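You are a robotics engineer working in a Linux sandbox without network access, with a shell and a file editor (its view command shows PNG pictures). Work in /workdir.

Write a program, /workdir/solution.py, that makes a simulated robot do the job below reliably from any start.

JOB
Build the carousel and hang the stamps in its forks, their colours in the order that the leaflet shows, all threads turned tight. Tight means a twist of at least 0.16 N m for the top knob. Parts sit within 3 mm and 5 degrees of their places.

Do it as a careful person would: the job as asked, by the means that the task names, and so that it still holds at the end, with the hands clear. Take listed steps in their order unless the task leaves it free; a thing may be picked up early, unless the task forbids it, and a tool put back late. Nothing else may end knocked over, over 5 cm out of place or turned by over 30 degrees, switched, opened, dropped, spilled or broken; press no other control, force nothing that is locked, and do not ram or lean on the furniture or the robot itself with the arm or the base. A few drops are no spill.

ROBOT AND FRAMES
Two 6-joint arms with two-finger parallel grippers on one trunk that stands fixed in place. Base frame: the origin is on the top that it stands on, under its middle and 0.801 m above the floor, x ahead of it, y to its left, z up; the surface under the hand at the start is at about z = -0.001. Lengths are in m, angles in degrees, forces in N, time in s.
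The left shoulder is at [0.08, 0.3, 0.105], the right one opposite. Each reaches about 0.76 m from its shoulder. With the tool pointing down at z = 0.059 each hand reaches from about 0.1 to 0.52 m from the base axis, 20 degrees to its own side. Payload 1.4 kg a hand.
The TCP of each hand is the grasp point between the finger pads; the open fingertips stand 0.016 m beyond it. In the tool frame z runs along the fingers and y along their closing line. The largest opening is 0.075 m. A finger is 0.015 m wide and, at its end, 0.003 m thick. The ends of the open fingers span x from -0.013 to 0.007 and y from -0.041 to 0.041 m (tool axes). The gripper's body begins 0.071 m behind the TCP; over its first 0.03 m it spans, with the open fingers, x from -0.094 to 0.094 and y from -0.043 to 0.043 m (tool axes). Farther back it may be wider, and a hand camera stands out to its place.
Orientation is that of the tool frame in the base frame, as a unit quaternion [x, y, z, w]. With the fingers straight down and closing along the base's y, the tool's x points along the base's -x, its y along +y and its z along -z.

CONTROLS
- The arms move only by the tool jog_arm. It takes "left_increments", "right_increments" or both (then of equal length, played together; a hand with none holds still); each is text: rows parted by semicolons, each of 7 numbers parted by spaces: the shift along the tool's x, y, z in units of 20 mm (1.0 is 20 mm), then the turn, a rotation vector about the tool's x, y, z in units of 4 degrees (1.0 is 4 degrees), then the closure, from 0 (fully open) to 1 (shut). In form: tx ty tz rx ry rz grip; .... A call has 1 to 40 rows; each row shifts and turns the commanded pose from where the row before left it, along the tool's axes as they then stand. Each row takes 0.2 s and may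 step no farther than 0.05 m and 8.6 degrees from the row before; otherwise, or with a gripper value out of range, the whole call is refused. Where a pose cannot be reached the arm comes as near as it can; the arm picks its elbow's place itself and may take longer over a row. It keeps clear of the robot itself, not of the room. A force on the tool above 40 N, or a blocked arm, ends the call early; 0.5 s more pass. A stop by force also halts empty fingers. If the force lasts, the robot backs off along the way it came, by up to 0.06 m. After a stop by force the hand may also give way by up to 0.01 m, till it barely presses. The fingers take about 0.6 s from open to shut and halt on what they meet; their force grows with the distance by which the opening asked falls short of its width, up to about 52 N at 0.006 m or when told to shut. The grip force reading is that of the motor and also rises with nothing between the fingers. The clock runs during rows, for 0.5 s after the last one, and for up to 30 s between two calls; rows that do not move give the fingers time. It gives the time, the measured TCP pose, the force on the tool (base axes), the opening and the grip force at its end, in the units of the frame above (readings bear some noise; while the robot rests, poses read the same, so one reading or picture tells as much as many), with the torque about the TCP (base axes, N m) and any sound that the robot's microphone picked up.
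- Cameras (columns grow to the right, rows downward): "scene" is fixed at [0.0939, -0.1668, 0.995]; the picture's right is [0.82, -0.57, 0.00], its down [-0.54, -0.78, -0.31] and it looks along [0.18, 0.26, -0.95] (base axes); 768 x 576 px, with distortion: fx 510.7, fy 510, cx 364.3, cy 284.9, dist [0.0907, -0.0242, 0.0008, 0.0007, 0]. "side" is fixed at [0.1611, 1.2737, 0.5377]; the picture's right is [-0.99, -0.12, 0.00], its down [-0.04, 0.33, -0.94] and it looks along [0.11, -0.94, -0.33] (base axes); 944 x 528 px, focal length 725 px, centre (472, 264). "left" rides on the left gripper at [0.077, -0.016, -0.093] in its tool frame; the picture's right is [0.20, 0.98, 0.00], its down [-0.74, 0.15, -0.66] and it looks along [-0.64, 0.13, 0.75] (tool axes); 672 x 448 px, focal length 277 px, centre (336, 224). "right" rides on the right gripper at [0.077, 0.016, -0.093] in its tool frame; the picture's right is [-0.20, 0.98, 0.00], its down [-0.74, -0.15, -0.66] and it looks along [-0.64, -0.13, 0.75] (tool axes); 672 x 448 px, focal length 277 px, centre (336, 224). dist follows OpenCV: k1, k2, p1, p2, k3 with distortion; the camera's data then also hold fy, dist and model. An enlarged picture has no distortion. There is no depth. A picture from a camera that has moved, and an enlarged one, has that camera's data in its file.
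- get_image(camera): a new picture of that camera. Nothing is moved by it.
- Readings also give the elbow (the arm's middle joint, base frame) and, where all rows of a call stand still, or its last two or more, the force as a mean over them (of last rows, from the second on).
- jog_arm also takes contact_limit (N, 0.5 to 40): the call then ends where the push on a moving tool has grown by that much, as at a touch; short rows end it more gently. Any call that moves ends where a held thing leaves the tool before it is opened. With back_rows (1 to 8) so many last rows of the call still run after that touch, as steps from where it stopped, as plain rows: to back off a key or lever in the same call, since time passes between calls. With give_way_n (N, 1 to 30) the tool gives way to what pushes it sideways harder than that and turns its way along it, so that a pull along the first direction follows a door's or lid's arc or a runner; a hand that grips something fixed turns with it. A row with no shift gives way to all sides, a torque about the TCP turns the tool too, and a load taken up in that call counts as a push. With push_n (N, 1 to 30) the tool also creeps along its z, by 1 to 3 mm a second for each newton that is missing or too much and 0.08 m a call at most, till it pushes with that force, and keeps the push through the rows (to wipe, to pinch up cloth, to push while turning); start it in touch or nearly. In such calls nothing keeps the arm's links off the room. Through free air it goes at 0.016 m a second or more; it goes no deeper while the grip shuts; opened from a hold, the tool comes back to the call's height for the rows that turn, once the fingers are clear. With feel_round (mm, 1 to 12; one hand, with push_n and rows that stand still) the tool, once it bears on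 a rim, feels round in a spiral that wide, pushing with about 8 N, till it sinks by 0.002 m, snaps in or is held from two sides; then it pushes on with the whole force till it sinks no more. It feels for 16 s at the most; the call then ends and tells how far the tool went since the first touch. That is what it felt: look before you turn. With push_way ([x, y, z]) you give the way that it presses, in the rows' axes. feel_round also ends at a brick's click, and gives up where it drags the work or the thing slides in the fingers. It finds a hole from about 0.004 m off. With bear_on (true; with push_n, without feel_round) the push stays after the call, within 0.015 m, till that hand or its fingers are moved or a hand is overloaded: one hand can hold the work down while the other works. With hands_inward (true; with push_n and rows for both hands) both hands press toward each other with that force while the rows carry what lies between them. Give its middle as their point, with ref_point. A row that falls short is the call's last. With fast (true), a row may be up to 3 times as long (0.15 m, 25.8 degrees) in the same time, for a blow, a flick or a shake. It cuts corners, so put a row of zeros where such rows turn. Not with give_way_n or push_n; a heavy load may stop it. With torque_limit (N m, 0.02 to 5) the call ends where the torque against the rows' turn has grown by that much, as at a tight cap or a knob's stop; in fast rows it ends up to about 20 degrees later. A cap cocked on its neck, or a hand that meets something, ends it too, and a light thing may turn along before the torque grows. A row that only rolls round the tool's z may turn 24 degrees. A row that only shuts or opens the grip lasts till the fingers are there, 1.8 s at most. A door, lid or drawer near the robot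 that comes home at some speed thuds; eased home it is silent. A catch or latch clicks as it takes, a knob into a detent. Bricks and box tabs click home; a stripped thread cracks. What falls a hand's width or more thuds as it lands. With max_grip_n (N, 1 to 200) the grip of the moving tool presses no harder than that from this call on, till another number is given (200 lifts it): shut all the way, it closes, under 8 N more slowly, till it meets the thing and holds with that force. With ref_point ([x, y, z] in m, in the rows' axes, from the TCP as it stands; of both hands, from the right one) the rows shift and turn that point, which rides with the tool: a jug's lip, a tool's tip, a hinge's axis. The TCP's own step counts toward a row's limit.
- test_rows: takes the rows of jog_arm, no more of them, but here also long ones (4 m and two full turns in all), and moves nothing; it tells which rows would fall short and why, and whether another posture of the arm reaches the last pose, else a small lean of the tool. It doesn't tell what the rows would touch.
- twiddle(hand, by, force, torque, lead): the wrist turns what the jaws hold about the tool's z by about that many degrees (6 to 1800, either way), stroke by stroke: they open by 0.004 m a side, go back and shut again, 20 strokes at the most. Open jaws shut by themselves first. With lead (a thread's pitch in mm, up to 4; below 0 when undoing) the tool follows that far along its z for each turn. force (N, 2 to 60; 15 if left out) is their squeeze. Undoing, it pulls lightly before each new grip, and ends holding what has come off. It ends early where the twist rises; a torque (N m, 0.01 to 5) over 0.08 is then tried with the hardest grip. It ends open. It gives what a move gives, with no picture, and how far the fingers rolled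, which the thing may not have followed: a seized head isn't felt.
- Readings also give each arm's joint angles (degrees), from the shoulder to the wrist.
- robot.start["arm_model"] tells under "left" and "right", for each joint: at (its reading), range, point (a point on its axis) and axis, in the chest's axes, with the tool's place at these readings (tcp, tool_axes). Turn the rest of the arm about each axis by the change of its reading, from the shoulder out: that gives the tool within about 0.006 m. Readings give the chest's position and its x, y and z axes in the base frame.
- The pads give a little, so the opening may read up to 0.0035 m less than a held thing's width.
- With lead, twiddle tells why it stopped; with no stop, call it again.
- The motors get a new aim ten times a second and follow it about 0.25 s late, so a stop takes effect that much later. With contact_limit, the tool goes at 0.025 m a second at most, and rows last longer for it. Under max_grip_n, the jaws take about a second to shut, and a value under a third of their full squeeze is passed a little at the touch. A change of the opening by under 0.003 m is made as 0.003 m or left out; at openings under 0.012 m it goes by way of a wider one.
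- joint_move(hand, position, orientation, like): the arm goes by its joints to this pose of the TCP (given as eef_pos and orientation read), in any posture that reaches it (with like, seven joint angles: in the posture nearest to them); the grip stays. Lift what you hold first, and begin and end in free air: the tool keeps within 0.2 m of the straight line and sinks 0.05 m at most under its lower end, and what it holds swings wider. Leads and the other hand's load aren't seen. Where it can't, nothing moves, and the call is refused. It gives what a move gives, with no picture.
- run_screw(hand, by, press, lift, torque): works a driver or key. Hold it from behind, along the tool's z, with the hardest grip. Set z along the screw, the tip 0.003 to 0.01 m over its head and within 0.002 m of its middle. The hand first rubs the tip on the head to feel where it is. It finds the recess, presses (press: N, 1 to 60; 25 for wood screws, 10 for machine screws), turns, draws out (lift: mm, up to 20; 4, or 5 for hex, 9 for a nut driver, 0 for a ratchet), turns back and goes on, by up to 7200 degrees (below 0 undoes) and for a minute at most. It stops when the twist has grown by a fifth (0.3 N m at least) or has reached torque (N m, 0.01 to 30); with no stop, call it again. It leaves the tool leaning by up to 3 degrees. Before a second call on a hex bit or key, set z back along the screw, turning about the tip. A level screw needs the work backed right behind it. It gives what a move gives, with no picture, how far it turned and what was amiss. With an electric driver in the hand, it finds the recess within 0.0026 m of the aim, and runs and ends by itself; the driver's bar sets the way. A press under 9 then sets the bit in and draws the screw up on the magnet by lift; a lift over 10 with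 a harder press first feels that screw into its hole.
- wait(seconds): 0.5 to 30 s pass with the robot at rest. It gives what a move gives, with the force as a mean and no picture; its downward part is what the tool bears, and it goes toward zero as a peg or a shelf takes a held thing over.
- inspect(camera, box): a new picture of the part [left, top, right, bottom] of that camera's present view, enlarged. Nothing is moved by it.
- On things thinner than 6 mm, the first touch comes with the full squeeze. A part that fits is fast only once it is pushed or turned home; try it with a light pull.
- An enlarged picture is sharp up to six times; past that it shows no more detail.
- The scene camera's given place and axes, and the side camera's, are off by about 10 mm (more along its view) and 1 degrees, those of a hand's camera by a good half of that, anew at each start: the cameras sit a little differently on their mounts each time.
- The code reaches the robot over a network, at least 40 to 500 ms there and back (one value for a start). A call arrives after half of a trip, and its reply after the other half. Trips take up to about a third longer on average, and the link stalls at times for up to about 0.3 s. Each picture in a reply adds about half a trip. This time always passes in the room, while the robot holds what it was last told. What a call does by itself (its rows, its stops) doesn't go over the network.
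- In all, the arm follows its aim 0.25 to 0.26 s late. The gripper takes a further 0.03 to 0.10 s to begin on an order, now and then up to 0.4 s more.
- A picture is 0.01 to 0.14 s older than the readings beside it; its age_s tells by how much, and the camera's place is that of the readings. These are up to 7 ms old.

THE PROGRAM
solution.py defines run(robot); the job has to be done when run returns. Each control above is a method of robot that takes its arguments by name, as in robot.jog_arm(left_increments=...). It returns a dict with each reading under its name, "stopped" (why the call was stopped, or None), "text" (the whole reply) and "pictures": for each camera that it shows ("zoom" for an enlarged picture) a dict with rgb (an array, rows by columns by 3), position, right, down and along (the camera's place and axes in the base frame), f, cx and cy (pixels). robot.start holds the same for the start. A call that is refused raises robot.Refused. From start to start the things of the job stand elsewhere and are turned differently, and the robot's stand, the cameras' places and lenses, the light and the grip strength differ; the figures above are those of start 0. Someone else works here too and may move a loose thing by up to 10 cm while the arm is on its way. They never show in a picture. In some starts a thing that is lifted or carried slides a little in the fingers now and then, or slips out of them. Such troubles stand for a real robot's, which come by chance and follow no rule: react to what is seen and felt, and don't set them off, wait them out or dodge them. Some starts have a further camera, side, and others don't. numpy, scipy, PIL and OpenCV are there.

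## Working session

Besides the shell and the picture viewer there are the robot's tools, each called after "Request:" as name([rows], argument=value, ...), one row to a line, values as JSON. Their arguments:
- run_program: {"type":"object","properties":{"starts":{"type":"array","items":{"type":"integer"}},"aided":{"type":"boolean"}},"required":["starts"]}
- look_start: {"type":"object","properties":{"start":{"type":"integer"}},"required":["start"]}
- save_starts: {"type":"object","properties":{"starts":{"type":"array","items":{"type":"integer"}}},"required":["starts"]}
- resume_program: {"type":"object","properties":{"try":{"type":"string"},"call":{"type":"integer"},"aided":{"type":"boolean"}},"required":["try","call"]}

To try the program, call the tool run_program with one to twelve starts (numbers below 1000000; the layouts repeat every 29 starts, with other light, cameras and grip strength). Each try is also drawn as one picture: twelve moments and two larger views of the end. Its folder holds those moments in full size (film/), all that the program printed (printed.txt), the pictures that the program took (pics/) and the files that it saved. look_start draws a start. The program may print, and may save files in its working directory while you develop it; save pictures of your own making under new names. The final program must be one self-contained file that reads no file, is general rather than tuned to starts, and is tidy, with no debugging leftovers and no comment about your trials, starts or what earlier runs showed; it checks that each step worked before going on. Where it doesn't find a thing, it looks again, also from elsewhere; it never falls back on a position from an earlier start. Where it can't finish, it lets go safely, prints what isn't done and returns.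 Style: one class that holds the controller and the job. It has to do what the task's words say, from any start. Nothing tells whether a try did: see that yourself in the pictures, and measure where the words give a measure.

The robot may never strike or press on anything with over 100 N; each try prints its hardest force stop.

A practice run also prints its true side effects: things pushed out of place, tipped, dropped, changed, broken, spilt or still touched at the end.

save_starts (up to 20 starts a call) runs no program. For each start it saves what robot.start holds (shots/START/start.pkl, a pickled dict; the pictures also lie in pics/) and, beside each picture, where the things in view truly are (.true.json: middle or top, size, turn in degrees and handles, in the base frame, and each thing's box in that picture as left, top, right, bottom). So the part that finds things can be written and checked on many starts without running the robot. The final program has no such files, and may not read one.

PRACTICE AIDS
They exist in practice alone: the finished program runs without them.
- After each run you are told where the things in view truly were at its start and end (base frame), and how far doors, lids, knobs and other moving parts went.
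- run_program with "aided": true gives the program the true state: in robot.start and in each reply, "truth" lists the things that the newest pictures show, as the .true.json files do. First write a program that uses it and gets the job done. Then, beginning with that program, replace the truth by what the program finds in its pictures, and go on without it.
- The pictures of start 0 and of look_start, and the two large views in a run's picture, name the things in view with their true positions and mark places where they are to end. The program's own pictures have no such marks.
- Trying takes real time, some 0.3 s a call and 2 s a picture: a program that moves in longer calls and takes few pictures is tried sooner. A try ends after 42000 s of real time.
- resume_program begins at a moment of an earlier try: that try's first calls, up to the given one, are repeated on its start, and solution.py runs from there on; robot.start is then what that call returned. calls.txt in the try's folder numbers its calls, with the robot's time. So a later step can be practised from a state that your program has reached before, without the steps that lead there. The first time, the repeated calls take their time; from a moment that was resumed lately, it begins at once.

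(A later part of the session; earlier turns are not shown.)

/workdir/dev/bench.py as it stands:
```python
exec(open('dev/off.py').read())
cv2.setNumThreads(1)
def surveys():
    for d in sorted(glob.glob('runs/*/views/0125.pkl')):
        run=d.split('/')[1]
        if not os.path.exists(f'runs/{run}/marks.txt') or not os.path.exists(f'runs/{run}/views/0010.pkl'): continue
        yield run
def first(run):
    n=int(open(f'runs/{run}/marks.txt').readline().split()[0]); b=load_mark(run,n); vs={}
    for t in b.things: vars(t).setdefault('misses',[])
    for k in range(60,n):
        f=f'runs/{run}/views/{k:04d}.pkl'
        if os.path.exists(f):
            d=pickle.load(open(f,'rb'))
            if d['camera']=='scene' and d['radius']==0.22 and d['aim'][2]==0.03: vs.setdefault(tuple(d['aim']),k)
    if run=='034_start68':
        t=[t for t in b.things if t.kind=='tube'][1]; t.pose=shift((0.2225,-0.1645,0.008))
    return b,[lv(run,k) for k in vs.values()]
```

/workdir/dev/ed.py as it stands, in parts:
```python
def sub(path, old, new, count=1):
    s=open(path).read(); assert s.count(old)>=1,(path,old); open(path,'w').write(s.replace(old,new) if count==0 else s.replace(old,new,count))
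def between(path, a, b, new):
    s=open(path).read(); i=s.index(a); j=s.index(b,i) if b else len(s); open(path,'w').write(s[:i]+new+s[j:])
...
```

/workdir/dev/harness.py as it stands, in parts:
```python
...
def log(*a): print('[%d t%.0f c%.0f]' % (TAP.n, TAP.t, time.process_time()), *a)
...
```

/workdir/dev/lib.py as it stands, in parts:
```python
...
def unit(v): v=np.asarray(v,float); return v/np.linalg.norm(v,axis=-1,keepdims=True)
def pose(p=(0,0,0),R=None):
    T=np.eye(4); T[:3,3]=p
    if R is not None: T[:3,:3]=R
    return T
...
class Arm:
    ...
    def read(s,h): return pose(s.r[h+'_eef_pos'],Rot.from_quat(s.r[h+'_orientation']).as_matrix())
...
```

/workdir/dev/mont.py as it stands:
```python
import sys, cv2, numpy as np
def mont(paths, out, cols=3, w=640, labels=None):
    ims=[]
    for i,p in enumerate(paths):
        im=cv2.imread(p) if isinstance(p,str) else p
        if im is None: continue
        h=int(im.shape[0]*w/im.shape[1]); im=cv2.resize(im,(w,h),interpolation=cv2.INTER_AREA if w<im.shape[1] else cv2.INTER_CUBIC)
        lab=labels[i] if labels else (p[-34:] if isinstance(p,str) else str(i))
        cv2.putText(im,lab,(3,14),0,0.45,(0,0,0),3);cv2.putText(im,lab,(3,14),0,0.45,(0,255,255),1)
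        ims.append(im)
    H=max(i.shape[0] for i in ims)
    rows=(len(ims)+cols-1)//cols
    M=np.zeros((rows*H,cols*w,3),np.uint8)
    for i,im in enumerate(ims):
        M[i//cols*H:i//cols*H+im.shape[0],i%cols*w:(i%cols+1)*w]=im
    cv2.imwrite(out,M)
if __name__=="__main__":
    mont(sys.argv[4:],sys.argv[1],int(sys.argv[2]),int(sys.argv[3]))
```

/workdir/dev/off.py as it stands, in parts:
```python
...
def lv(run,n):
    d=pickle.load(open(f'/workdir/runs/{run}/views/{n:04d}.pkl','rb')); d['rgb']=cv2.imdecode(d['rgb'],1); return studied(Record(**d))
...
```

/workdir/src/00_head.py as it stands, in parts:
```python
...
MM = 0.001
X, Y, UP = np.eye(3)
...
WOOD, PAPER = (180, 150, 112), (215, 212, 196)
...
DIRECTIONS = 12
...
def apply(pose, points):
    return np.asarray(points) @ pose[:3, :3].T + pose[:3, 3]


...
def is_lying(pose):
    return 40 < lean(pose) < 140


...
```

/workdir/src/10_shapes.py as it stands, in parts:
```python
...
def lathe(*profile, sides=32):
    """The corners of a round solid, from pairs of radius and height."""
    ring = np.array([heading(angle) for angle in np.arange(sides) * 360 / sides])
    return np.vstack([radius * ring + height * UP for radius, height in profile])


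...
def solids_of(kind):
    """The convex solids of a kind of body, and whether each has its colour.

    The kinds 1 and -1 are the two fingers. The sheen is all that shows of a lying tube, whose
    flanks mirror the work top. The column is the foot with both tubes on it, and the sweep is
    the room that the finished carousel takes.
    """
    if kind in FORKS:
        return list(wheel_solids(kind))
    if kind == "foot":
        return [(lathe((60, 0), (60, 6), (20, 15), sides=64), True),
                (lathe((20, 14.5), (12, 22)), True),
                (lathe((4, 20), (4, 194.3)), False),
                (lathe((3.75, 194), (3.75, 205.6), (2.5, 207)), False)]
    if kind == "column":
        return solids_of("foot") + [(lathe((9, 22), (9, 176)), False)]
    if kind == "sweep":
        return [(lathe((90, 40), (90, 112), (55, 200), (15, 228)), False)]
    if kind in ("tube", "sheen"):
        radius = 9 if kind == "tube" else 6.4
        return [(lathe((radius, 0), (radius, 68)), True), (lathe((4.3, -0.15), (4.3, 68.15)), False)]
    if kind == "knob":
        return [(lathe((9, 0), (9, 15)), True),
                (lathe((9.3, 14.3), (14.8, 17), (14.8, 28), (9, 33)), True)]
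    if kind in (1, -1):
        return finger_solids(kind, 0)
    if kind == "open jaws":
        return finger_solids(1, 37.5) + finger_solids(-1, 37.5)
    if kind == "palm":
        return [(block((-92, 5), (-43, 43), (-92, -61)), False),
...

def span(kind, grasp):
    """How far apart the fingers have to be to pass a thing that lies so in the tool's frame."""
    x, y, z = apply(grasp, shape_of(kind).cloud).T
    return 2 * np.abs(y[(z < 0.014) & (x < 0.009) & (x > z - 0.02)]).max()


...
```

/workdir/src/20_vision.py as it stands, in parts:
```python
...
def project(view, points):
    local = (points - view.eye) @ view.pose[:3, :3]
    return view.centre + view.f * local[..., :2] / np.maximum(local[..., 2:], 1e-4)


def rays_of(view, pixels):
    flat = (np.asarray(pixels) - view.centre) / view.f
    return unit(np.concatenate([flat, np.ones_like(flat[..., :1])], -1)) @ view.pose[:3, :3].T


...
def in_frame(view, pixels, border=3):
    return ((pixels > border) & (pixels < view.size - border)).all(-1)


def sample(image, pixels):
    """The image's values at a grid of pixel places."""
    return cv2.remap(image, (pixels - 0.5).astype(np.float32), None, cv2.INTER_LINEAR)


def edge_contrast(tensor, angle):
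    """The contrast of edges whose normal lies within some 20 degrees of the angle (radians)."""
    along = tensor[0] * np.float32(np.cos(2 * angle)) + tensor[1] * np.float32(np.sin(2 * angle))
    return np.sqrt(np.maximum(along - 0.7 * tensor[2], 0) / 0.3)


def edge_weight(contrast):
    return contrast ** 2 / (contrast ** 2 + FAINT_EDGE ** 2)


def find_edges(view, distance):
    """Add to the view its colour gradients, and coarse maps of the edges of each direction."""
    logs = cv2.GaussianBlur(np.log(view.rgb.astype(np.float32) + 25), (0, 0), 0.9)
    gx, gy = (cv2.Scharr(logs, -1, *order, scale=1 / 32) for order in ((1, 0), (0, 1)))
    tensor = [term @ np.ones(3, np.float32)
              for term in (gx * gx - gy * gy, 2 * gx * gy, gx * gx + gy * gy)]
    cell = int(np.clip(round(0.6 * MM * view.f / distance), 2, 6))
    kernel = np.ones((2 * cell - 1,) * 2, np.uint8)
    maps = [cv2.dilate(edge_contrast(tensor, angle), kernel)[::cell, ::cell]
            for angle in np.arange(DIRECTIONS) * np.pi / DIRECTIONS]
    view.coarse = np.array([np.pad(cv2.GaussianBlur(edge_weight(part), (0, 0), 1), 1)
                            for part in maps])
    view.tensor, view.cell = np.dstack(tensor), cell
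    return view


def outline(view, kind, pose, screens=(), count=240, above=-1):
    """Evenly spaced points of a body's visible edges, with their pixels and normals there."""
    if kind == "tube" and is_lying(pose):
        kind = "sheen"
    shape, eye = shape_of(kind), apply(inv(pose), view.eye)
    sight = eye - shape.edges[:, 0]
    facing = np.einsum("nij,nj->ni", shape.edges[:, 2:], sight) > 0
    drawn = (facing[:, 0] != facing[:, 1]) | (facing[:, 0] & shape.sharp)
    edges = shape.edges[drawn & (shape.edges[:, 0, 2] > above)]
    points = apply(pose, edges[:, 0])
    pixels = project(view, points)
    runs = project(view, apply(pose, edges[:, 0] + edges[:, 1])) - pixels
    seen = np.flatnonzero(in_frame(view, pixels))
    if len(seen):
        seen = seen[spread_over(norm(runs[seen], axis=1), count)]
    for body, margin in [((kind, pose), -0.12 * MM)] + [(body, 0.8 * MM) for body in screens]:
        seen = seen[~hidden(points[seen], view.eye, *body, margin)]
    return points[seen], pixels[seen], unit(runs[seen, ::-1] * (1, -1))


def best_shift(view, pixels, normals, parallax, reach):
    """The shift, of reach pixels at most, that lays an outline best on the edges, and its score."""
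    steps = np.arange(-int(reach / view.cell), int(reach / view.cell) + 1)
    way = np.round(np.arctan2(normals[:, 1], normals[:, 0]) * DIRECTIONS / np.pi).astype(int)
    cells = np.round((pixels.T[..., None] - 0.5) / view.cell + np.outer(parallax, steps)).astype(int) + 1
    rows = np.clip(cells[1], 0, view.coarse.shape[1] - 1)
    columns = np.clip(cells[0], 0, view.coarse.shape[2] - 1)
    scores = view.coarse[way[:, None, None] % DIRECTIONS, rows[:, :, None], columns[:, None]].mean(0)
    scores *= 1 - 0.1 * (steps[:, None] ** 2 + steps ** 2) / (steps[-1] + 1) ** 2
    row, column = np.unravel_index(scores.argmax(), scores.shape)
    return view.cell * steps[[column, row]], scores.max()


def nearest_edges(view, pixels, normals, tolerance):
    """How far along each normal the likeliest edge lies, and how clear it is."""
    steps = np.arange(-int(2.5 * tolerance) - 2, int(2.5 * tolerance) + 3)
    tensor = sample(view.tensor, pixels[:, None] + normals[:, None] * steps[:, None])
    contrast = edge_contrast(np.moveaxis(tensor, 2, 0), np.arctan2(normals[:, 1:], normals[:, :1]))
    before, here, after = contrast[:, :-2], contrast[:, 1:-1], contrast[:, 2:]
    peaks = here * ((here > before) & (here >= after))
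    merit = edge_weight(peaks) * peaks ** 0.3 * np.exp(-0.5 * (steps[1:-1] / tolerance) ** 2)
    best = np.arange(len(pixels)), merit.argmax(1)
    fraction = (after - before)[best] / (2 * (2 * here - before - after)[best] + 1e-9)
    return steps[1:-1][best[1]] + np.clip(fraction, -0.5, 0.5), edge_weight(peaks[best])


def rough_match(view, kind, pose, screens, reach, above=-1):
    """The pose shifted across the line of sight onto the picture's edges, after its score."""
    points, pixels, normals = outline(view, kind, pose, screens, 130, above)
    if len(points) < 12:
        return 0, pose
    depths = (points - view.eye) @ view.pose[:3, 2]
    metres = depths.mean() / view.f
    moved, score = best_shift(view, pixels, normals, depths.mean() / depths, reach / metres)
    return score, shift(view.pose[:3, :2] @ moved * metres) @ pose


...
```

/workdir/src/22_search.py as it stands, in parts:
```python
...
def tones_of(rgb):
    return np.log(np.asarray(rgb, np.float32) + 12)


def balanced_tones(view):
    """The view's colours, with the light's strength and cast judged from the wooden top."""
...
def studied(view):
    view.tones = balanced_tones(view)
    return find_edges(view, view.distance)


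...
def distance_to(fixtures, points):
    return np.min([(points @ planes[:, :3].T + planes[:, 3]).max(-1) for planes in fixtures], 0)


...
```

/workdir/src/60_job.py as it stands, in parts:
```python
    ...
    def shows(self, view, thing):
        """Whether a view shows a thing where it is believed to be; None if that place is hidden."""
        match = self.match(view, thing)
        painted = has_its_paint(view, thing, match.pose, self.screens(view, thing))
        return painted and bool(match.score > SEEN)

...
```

View /tmp/o.png

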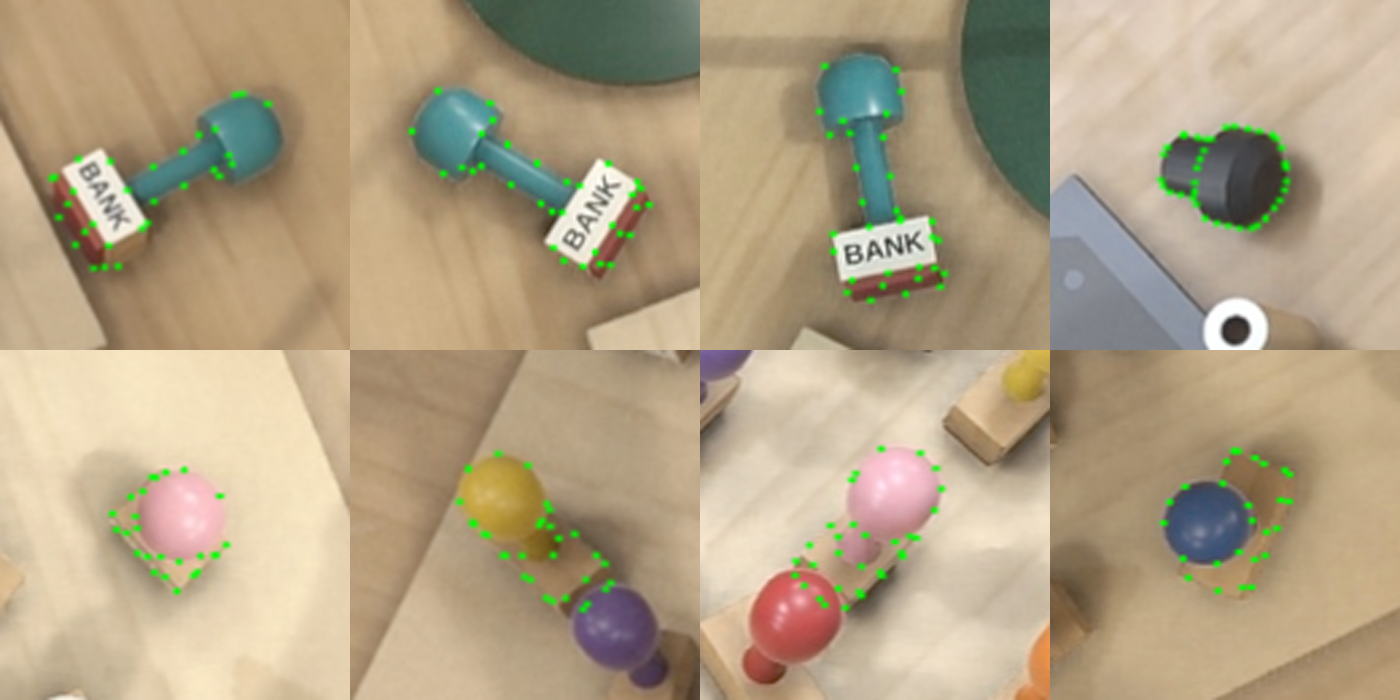

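```bash
cd /workdir; for s in 58 63 67; do echo == $s; grep -a "tube\|Looking" runs/034_start$s/log.txt | grep -v "shows" | cut -c1-170 | head -42; done
```

```text
== 58
[147 t122 c25] find tube True (array([205.64, -79.77,  42.16]), 0)
[148 t122 c25] find tube True (array([ 226.78, -218.05,   40.68]), 0)
[174 t147 c30] PICK tube left cost 3.5 grip 57/16 pick -70/57 place -17/57 [205. -77.  67.] [373.  95.  29.] 0
[179 t164 c30]  see tube [0.89] [ 1.2 -2.8 -0.1 -0.1  0.2 -0.2]
[181 t166 c30]  see tube [0.7] [ 0.7  1.1 -0.2  0.2  0.2  0. ]
[188 t173 c30]  see tube [0.81] [ 0.9 -0.2 -0.2 -1.1 -0.5 -1. ]
Looking again: the tube slipped out of the fingers.
[223 t189 c37] find tube True (array([ 226.76, -218.02,   41.24]), 0)
[228 t189 c40] find tube True (array([164.78, -59.57,  15.74]), 91)
[281 t203 c42] PICK tube right cost 13.0 grip 57/16 pick -23/27 place -78/65 [191. -65.  22.] [ 240. -420.    8.] 0
[285 t216 c42]  see tube [0.81] [ 1.3  5.1  2.   0.2  0.6 -0. ]
[288 t219 c42]  see tube [0.68] [5.1 0.8 6.7 0.1 1.1 0.1]
Looking again: the fingers missed the tube.
[320 t234 c49] find tube True (array([ 226.75, -218.03,   40.92]), 0)
[324 t234 c51] find tube True (array([174.83, -25.51,  16.76]), 90)
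[374 t246 c52] PICK tube right cost 8.8 grip 57/16 pick 145/40 place -140/50 [198. -42.  23.] [ 240. -420.    8.] 0
[378 t260 c52]  see tube [0.43] [ 0.9 -4.2 -4.3  0.  -0.  -0.4]
[381 t263 c52]  see tube [0.36] [0. 0. 0. 0. 0. 0.]
Looking again: the tube is not where it was.
[411 t276 c59] find tube True (array([ 226.76, -218.05,   40.95]), 0)
[414 t276 c61] find tube True (array([174.81, -25.49,  16.53]), 90)
[464 t288 c62] PICK tube right cost 10.5 grip 57/16 pick -35/27 place -60/63 [197. -41.  24.] [ 240. -420.    8.] 0
[468 t301 c62]  see tube [0.84] [ 3.6  0.3  6.5 -0.5  0.1 -0.1]
[470 t303 c62]  see tube [0.77] [ 1.7 -0.2  1.8 -0.  -0.1  0.2]
Looking again: the fingers missed the tube.
[506 t320 c69] find tube True (array([ 226.78, -218.1 ,   39.86]), 0)
[510 t320 c71] find tube True (array([169.49, -30.99,  16.3 ]), 90)
[563 t333 c72] PICK tube right cost 10.7 grip 57/16 pick 142/40 place -140/50 [192. -48.  22.] [ 240. -420.    8.] 0
[567 t347 c72]  see tube [0.48] [ 0.8 -4.5 -3.9  0.3  0.4 -0.5]
[570 t350 c72]  see tube [0.45] [ 4.5 -1.7 -1.5  0.3  1.  -0.1]
[576 t356 c73]  see tube [0.41] [ 0. -0. -0.  0.  0.  0.]
Looking again: the tube lies askew in the fingers.
[603 t363 c79] find tube True (array([ 226.75, -218.03,   41.03]), 0)
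[638 t373 c84] PUT DOWN tube [ 240. -420.    8.] 0
[641 t385 c84]  see tube [0.81] [-0.6 -1.9 -5.2 -1.2  0.8  0.1]
[649 t394 c84]  see tube [0.85] [-1.5 -2.2 -0.8  0.2 -0.4 -0. ]
[672 t395 c87] PICK tube left cost 4.3 grip 57/16 pick -50/57 place 2/57 [ 225. -215.   66.] [374.  96.  23.] 0
[679 t417 c88]  see tube [0.79] [ 2.  -1.8  1.6 -0.2  0.3 -0.2]
[682 t420 c88]  see tube [0.68] [ 0.  -0.2  0.2 -0.1  0.1  0. ]
[688 t426 c88]  see tube [0.81] [-0.6 -0.3  0.3 -1.  -1.7 -0. ]
[1031 t828 c139] PICK tube right cost 1.2 grip 57/16 pick -50/57 place 41/57 [ 235. -422.   67.] [375.  95. 108.] 0
[1037 t845 c139]  see tube [0.88] [-3.6 -0.1 -3.3  0.1 -0.  -0.2]
== 63
[149 t118 c25] find tube True (array([ 104.36, -175.91,   36.89]), 1)
[150 t118 c25] find tube True (array([ 204.88, -180.27,   41.44]), 0)
Looking again: the knob slipped out of the fingers.
[221 t183 c34] find tube True (array([ 104.65, -175.73,   38.14]), 1)
[222 t183 c35] find tube True (array([ 204.88, -180.26,   41.51]), 0)
[477 t409 c153] PICK tube right cost 4.6 grip 57/16 pick 80/57 place 63/57 [ 204. -183.   67.] [274. 166.  23.] 0
[481 t426 c153]  see tube [0.83] [-4.2 -2.  -3.4  0.8 -0.1  0. ]
[483 t428 c154]  see tube [0.75] [-0.4 -1.7  0.4 -0.1 -0.   0.1]
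[487 t433 c154]  see tube [0.84] [-0.5  0.2  0.5 -0.5 -0.8  0. ]
Looking again: the tube slipped out of the fingers.
[520 t446 c160] find tube True (array([ 104.65, -175.72,   38.25]), 1)
[526 t446 c164] find tube False False
[547 t466 c169] find tube True (array([-14.02, -27.69,  14.47]), 82)
[601 t473 c175] PICK tube left cost 5.3 grip 57/16 pick -110/57 place -8/56 [ 106. -172.   63.] [274. 166.  59.] 0
[607 t495 c176]  see tube [0.88] [ 0.4 -2.7 -2.6 -0.4  0.1 -0.3]
[610 t498 c176]  see tube [0.85] [ 1.2  0.7 -0.1 -0.1  0.3  0.1]
[616 t504 c176]  see tube [0.97] [-0.4 -1.3  0.3  0.1 -0.6  0.1]
Looking again: the tube slipped out of the fingers.
[649 t519 c183] find tube True (array([ 106.25, -178.04,   38.53]), 1)
[655 t519 c187] find tube False False
[677 t540 c192] find tube False False
[687 t551 c193] find tube True (array([276.13, 843.18,  39.69]), 0)
[745 t554 c198] PICK tube left cost 5.2 grip 57/16 pick 70/57 place -16/57 [275. 840.  65.] [274. 166.  59.] 0
[749 t567 c198]  see tube [0.39] [0. 0. 0. 0. 0. 0.]
Looking again: the tube is not where it was.
[776 t571 c204] find tube True (array([ 106.28, -178.02,   38.51]), 1)
[782 t571 c208] find tube True (array([ 266.  , -553.48,   20.07]), 110)
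[815 t586 c210] PICK tube right cost 30.5 grip 57/16 pick -108/0 place 18/70 [ 268. -575.   36.] [ 300. -320.    8.] 0
[819 t595 c210]  see tube [0.53] [-11.9  -1.    4.5   1.3   0.5   1.4]
[821 t597 c210]  see tube [0.55] [-0.3  0.  -1.4  2.6  0.1 -0.2]
Looking again: the fingers missed the tube.
[855 t610 c216] find tube True (array([ 106.57, -177.82,   39.88]), 1)
[861 t610 c220] find tube False False
[883 t630 c225] find tube False False
[894 t642 c228] find tube False False
[904 t647 c230] find tube False False
[913 t652 c232] find tube True (array([445.78,  30.85,  40.01]), 15)
[971 t655 c236] PICK tube left cost 5.6 grip 57/16 pick -110/57 place -8/56 [ 108. -174.   65.] [274. 166.  59.] 0
[975 t669 c237]  see tube [0.85] [-0.1 -2.9 -4.1 -0.2  0.  -0.4]
[977 t672 c237]  see tube [0.8] [-1.1  0.2 -0.1 -0.2  0.3  0. ]
Looking again: the hand met something on its way to the tube.
Not done: a tube is not fitted; a large wheel is not fitted; a large stamp is not fitted; a large stamp is not fitted; a large stamp is not fitted; a large stamp is not f
== 67
[146 t156 c25] find tube True (array([ 226.38, -130.72,   38.37]), 0)
[147 t156 c26] find tube True (array([156.76,  17.77,  37.13]), 0)
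[194 t190 c30] PICK tube left cost 4.4 grip 57/16 pick -90/57 place -39/57 [157.  21.  62.] [323. 230.  22.] 0
[198 t218 c31]  see tube [0.74] [ 0.8 -1.4 -2.9 -0.3  0.4  0.3]
[201 t221 c31]  see tube [0.71] [ 1.3 -0.2 -0.3 -0.  -0.  -0.2]
[206 t228 c31]  see tube [0.75] [ 0.6 -0.2  0.3 -2.  -0.1 -0. ]
Looking again: the tube slipped out of the fingers.
[238 t244 c37] find tube True (array([ 226.31, -130.7 ,   38.86]), 0)
[239 t244 c38] find tube True (array([148.06,  69.98,   9.16]), 90)
[273 t263 c40] PICK tube right cost 16.1 grip 57/16 pick 110/40 place 100/50 [158.  44.  15.] [ 320. -300.    8.] 0
[277 t284 c40]  see tube [0.36] [0. 0. 0. 0. 0. 0.]
Looking again: the tube is not where it was.
[306 t295 c46] find tube True (array([ 226.36, -130.71,   38.53]), 0)
[307 t295 c47] find tube True (array([148.06,  69.99,   9.16]), 90)
[338 t314 c49] PICK tube right cost 18.5 grip 57/16 pick 110/32 place -110/58 [158.  44.  16.] [ 320. -300.    8.] 0
[342 t334 c49]  see tube [0.51] [ 1.4 -2.7  3.5  0.6  0.5  0.1]
[345 t338 c50]  see tube [0.38] [0. 0. 0. 0. 0. 0.]
Looking again: the tube is not where it was.
[373 t350 c56] find tube True (array([ 226.52, -130.76,   37.52]), 0)
[374 t350 c57] find tube True (array([148.08,  69.97,   9.15]), 90)
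[402 t369 c59] PICK tube right cost 20.3 grip 57/16 pick 110/40 place 100/50 [158.  44.  15.] [ 320. -300.    8.] 0
[406 t388 c59]  see tube [0.4] [0. 0. 0. 0. 0. 0.]
Looking again: the tube is not where it was.
[433 t398 c65] find tube True (array([ 226.37, -130.71,   38.46]), 0)
[434 t398 c66] find tube True (array([148.07,  69.97,   9.15]), 90)
[465 t417 c68] PICK tube right cost 22.1 grip 57/16 pick 110/32 place -110/58 [158.  44.  16.] [ 320. -300.    8.] 0
[469 t437 c68]  see tube [0.49] [ 1.1 -2.2  3.1  0.8  0.5  0.3]
[472 t440 c68]  see tube [0.34] [0. 0. 0. 0. 0. 0.]
Looking again: the tube is not where it was.
[500 t452 c74] find tube True (array([ 226.37, -130.71,   38.38]), 0)
[501 t452 c75] find tube True (array([148.08,  69.97,   9.16]), 90)
[539 t472 c79] PICK tube left cost 4.7 grip 57/16 pick -70/57 place -40/57 [ 225. -128.   64.] [323. 229.  28.] 0
[543 t496 c79]  see tube [0.8] [ 1.8 -2.8  4.6 -0.4  0.3  0.1]
[545 t498 c79]  see tube [0.7] [-2.2 -0.7 -0.  -0.  -0.1  0. ]
[551 t506 c79]  see tube [0.82] [ 0.4 -0.1  0.   0.5 -0.  -0.2]
Looking again: the blue stamp slipped out of the fingers.
[818 t828 c112] find tube True (array([148.1 ,  70.  ,   9.16]), 90)
Looking again: the teal stamp slipped out of the fingers.
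[1203 t1128 c153] find tube True (array([148.08,  69.99,   9.16]), 90)
Looking again: the teal stamp did not stay where it was put.
[1275 t1197 c161] find tube True (array([148.08,  69.97,   9.15]), 90)
Looking again: the green stamp slipped out of the fingers.
```

```bash
cd /workdir; r=runs/034_start58/ov; q=runs/034_start67/ov; python3 - <<'E'
exec(open('dev/off.py').read())
for i,(run,n) in enumerate([('034_start58',228),('034_start58',324),('034_start67',239)]): cv2.imwrite('/tmp/s%d.png'%i,lv(run,n).rgb[...,::-1])
for n in range(490,526):
    try: v=lv('034_start63',n)
    except Exception: continue
    if norm(v.aim-(0.11,-0.2,0.03))<0.01: cv2.imwrite('/tmp/s3.png',cv2.resize(cv2.getRectSubPix(v.rgb[...,::-1].copy(),(256,192),tuple(map(float,project(v,np.array([0.22,-0.224,0.015]))))),(768,576),interpolation=cv2.INTER_CUBIC))
E
python3 dev/mont.py /tmp/o.png 4 420 /tmp/s0.png /tmp/s1.png /tmp/s2.png /tmp/s3.png $r/0285* $r/0288* $r/0378* $r/0381* $r/0468* $r/0470* $r/0567* $r/0570* $r/0576* $q/0277* $q/0342* $q/0345*
```

```text
(no output)
```

View /tmp/o.png

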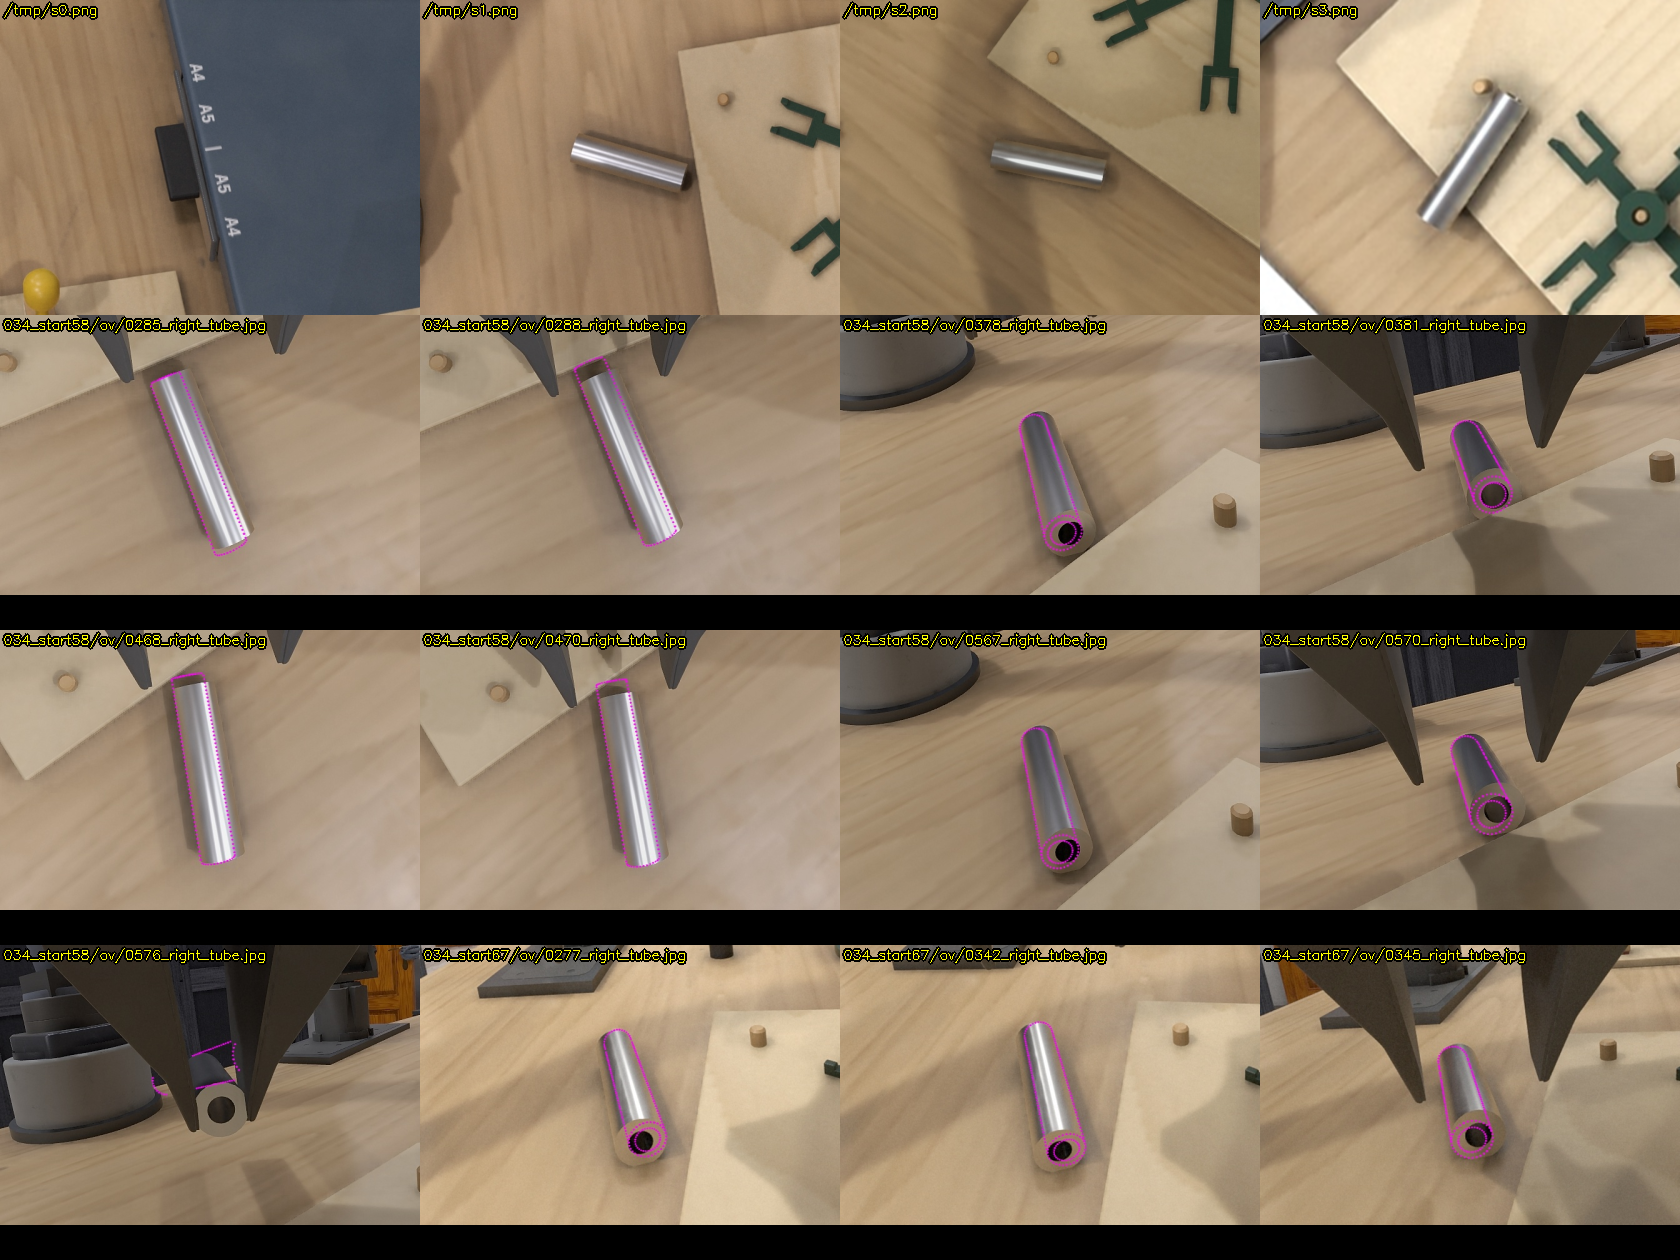

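```bash
cd /workdir; cp -r src dev/src_034; cat > /tmp/d.py <<'E'
exec(open('dev/bench.py').read())
def level_map(view,height,step):
    ticks=np.arange(-1.2*view.radius,1.2*view.radius,step)
    places=np.stack(np.meshgrid(view.aim[0]+ticks,view.aim[1]+ticks,height),-1)[:,:,0]
    px=project(view,places); tones=sample(view.tones,px); tones[~in_frame(view,px)]=tones_of(WOOD); return places,tones
R=np.hypot(*np.mgrid[-8:9,-8:9]); ring=np.uint8((R>5.8)&(R<7.3)); disc=np.uint8(R<2.3)
for run in surveys():
    b,views=first(run); T=[apply(t.pose,0.068*UP) for t in b.things if t.kind=='tube']; res=[]
    for v in views:
        pl,tn=level_map(v,0.072,MM); L=tn.mean(2); lo,hi,c=cv2.erode(L,ring),cv2.dilate(L,ring),cv2.dilate(L,disc)
        s=(lo-c)/(hi-lo+0.15)
        for r,k in zip(*np.nonzero((s>=cv2.dilate(s,np.ones((9,9))))&(s>0.2))):
            p=pl[r,k]
            if distance_to(b.fixtures,p)>0 and norm(p-v.aim)<min(norm(p-o.aim) for o in views)+0.01: res.append((s[r,k],min(norm((p-t)[:2]) for t in T)<0.01,lo[r,k]-c[r,k],hi[r,k]-lo[r,k],np.exp(lo[r,k])-12))
    res.sort(reverse=True); print(run[4:],' '.join(('[%.1f c%.2f u%.2f L%.0f]'%(x[0],*x[2:]) if x[1] else '%.1f'%x[0]) for x in res[:6]))
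E
time python3 /tmp/d.py
```

```text
start11 [5.6 c1.14 u0.05 L116] [3.5 c0.79 u0.07 L97] 0.4 0.3 0.2
start6 [9.6 c1.89 u0.05 L144] [7.8 c1.54 u0.05 L131] 0.6 0.3
start34 [4.6 c0.88 u0.04 L127] [3.5 c0.66 u0.04 L108]
start38 [7.9 c1.65 u0.06 L109] [6.5 c1.53 u0.08 L99] 0.5 0.3 0.2
start39 [4.1 c0.86 u0.06 L132] [3.7 c0.74 u0.05 L109] 0.2
start35 [6.4 c1.28 u0.05 L91] [5.3 c1.03 u0.05 L109] 0.3
start36 [5.5 c1.17 u0.06 L156] [3.1 c0.58 u0.03 L121] 1.9
start37 [5.8 c1.30 u0.07 L112] 4.1 0.3 0.3 0.2
start40 [7.1 c1.28 u0.03 L129] [5.2 c1.00 u0.04 L112] 0.4 0.2
start62 [7.1 c1.39 u0.04 L94] [5.5 c1.18 u0.07 L96] 0.7 0.4
start29 [7.1 c1.52 u0.06 L109] [5.5 c1.20 u0.07 L116] 0.6
start30 [7.2 c1.40 u0.05 L113] [6.2 c1.25 u0.05 L105] 0.8 0.5 0.2
start32 [4.5 c0.90 u0.05 L123] [4.0 c0.78 u0.05 L120] 2.9
start42 [7.7 c1.70 u0.07 L218] [5.3 c1.02 u0.04 L148] [4.6 c0.94 u0.05 L138]
start43 [5.0 c1.02 u0.06 L122] [3.5 c0.67 u0.04 L103] 0.2
start58 [5.1 c1.10 u0.07 L133] [3.5 c0.70 u0.05 L119]
start59 [5.0 c0.90 u0.03 L130] [3.2 c0.62 u0.04 L113]
start63 [8.1 c1.57 u0.04 L215] [3.7 c0.88 u0.09 L151] 0.2
start67 [4.8 c1.00 u0.06 L135] [3.6 c0.73 u0.05 L114] 0.2
start68 [7.9 c1.54 u0.05 L110] [6.5 c1.54 u0.09 L84] 0.7 0.3 0.3 0.2
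real	0m10.108s
user	0m9.763s
sys	0m0.284s
```

```bash
cd /workdir; cat dev/ed.py; cat > /tmp/e.py <<'E'
exec(open('dev/ed.py').read())
sub(S,'''    if kind in ("tube", "sheen"):
        radius = 9 if kind == "tube" else 6.4
        return [(lathe((radius, 0), (radius, 68)), True), (lathe((4.3, -0.15), (4.3, 68.15)), False)]
''','''    if kind in ("tube", "sheen"):
        return [(lathe((9, 0), (9, 68), sides=32 if kind == "tube" else 72), True),
                (lathe((4.3, -0.15), (4.3, 68.15)), False)]
''')
sub(S,'''The sheen is all that shows of a lying tube, whose
    flanks mirror the work top. The column''','''The sheen is a tube that lies on the work top, which
    its flanks mirror. The column''')
sub(S,'''def span(kind, grasp):''','''def guise(kind, pose):
    """The kind of body as which a loose thing shows."""
    return "sheen" if kind == "tube" and is_lying(pose) else kind


def span(kind, grasp):''')
between(V,'def find_edges(','def outline(','''def edge_maps(view, kind):
    """The view's colour gradients, and coarse maps of its edges of each direction.

    For the sheen only changes of hue count, as it is full of highlights and lies among shadows.
    """
    hues, scale = kind == "sheen", MM * view.f / view.distance
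    if hues not in view.edges:
        logs, blur = np.log(view.rgb.astype(np.float32) + 25), max(0.9, 0.5 * scale * hues)
        logs = cv2.GaussianBlur(logs - hues * logs.mean(2, keepdims=True), (0, 0), blur)
        gx, gy = (cv2.Scharr(logs, -1, *order, scale=blur / 28.8) for order in ((1, 0), (0, 1)))
        tensor = [term @ np.ones(3, np.float32)
                  for term in (gx * gx - gy * gy, 2 * gx * gy, gx * gx + gy * gy)]
        cell = int(np.clip(round(0.6 * scale), 2, 6))
        kernel = np.ones((2 * cell - 1,) * 2, np.uint8)
        maps = [cv2.dilate(edge_contrast(tensor, angle), kernel)[::cell, ::cell]
                for angle in np.arange(DIRECTIONS) * np.pi / DIRECTIONS]
        coarse = [np.pad(cv2.GaussianBlur(edge_weight(part), (0, 0), 1), 1) for part in maps]
        view.edges[hues] = Record(tensor=np.dstack(tensor), cell=cell, coarse=np.array(coarse))
    return view.edges[hues]


def mirrored_rise(sight, normals, up):
    """How steeply the line of sight goes on upward from mirroring faces."""
    return unit(2 * (normals * sight).sum(-1, keepdims=True) * normals - sight) @ up


''')
sub(V,'''    if kind == "tube" and is_lying(pose):
        kind = "sheen"
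''','')
sub(V,'''    edges = shape.edges[drawn &''','''    if kind == "sheen":
        shines = facing & (mirrored_rise(sight[:, None], shape.edges[:, 2:], pose[2, :3]) > 0)
        drawn = (shines[:, 0] != shines[:, 1]) | (drawn & (norm(shape.edges[:, 0, :2], axis=1) < 0.005))
    edges = shape.edges[drawn &''')
s=open(V).read(); a=s.index('def best_shift'); z=s.index('def rough_match')
s=s[:a]+s[a:z].replace('(view, pixels','(edges, pixels').replace('view.cell','edges.cell').replace('view.coarse','edges.coarse').replace('view.tensor','edges.tensor')+s[z:]
s=s.replace('best_shift(view, pixels','best_shift(edge_maps(view, kind), pixels').replace('nearest_edges(view, pixels','nearest_edges(edge_maps(view, kind), pixels'); open(V,'w').write(s)
sub(F,'''    view.tones = balanced_tones(view)
    return find_edges(view, view.distance)''','''    view.tones, view.edges = balanced_tones(view), {}
    return view''')
E
python3 /tmp/e.py; grep -n "find_edges\|\.coarse\|\.tensor\|studied(" src/*.py; cat src/25_calib.py | sed -n 100,128p
```

```text
def sub(path, old, new, count=1):
    s=open(path).read(); assert s.count(old)>=1,(path,old); open(path,'w').write(s.replace(old,new) if count==0 else s.replace(old,new,count))
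def between(path, a, b, new):
    s=open(path).read(); i=s.index(a); j=s.index(b,i) if b else len(s); open(path,'w').write(s[:i]+new+s[j:])
H,S,V,F,C,M,N,P,J=['/workdir/src/'+x+'.py' for x in ('00_head','10_shapes','20_vision','22_search','25_calib','30_motion','40_sense','50_handle','60_job')]
src/20_vision.py:106:    rows = np.clip(cells[1], 0, edges.coarse.shape[1] - 1)
src/20_vision.py:107:    columns = np.clip(cells[0], 0, edges.coarse.shape[2] - 1)
src/20_vision.py:108:    scores = edges.coarse[way[:, None, None] % DIRECTIONS, rows[:, :, None], columns[:, None]].mean(0)
src/20_vision.py:117:    tensor = sample(edges.tensor, pixels[:, None] + normals[:, None] * steps[:, None])
src/22_search.py:18:def studied(view):
src/25_calib.py:110:        find_edges(view, norm(view.eye - foot[:3, 3]))
src/40_sense.py:27:        return studied(self.snap(camera, point, radius))
src/50_handle.py:399:        contrast = sample(cv2.dilate(np.sqrt(view.tensor[..., 2]), disc), project(view, grid)[None])[0]
    depth = -(across_a * across).sum(1) / (across ** 2).sum(1)
    sure = (np.abs(misses) < 1.5) & (norm(across, axis=1) > 0.3) & (depth > 0)
    points = (poses[i, :3, 3] + a * depth[:, None])[sure]
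    return {camera: errors[own] for camera, own in block_of.items()}, points


def levelling(foot, views):
    """The move that stands the foot, as all the views show it, upright at z = 0."""
    middle = shape_of("foot").middle
    for view in views:
        find_edges(view, norm(view.eye - foot[:3, 3]))
    for reach, doubt in ((0.04, [0.015] * 3 + [2, 2, 0.1]), (0.005, [0.004] * 3 + [1, 1, 0.1])):
        matches = [fine_match(view, "foot", rough_match(view, "foot", foot, (), reach)[1], (), doubt,
                              middle) for view in views]
        frame, step = foot @ shift(middle), np.zeros(6)
        steps = [(offset(frame, match.pose @ shift(middle)), blurred(match.weight, VIEW_DOUBT))
                 for match in matches if match.score > 0.4]
        for spread in (1e4, 100, 30, 10):
            trusted = [(seen, weight / (1 + (seen - step) @ weight @ (seen - step) / spread))
                       for seen, weight in steps]
            step = np.linalg.solve(sum(weight for _, weight in trusted) + np.diag(np.square(doubt) ** -1),
                                   sum((weight @ seen for seen, weight in trusted), np.zeros(6)))
        foot = nudge(frame, step) @ shift(-middle)
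    return shift(-foot[2, 3] * UP) @ upright(foot) @ inv(foot)


def blurred(weight, doubt):
    """The weight of a measurement to which a further error of that size is added."""
    return weight @ inv(np.eye(6) + np.diag(np.square(doubt)) @ weight)
```

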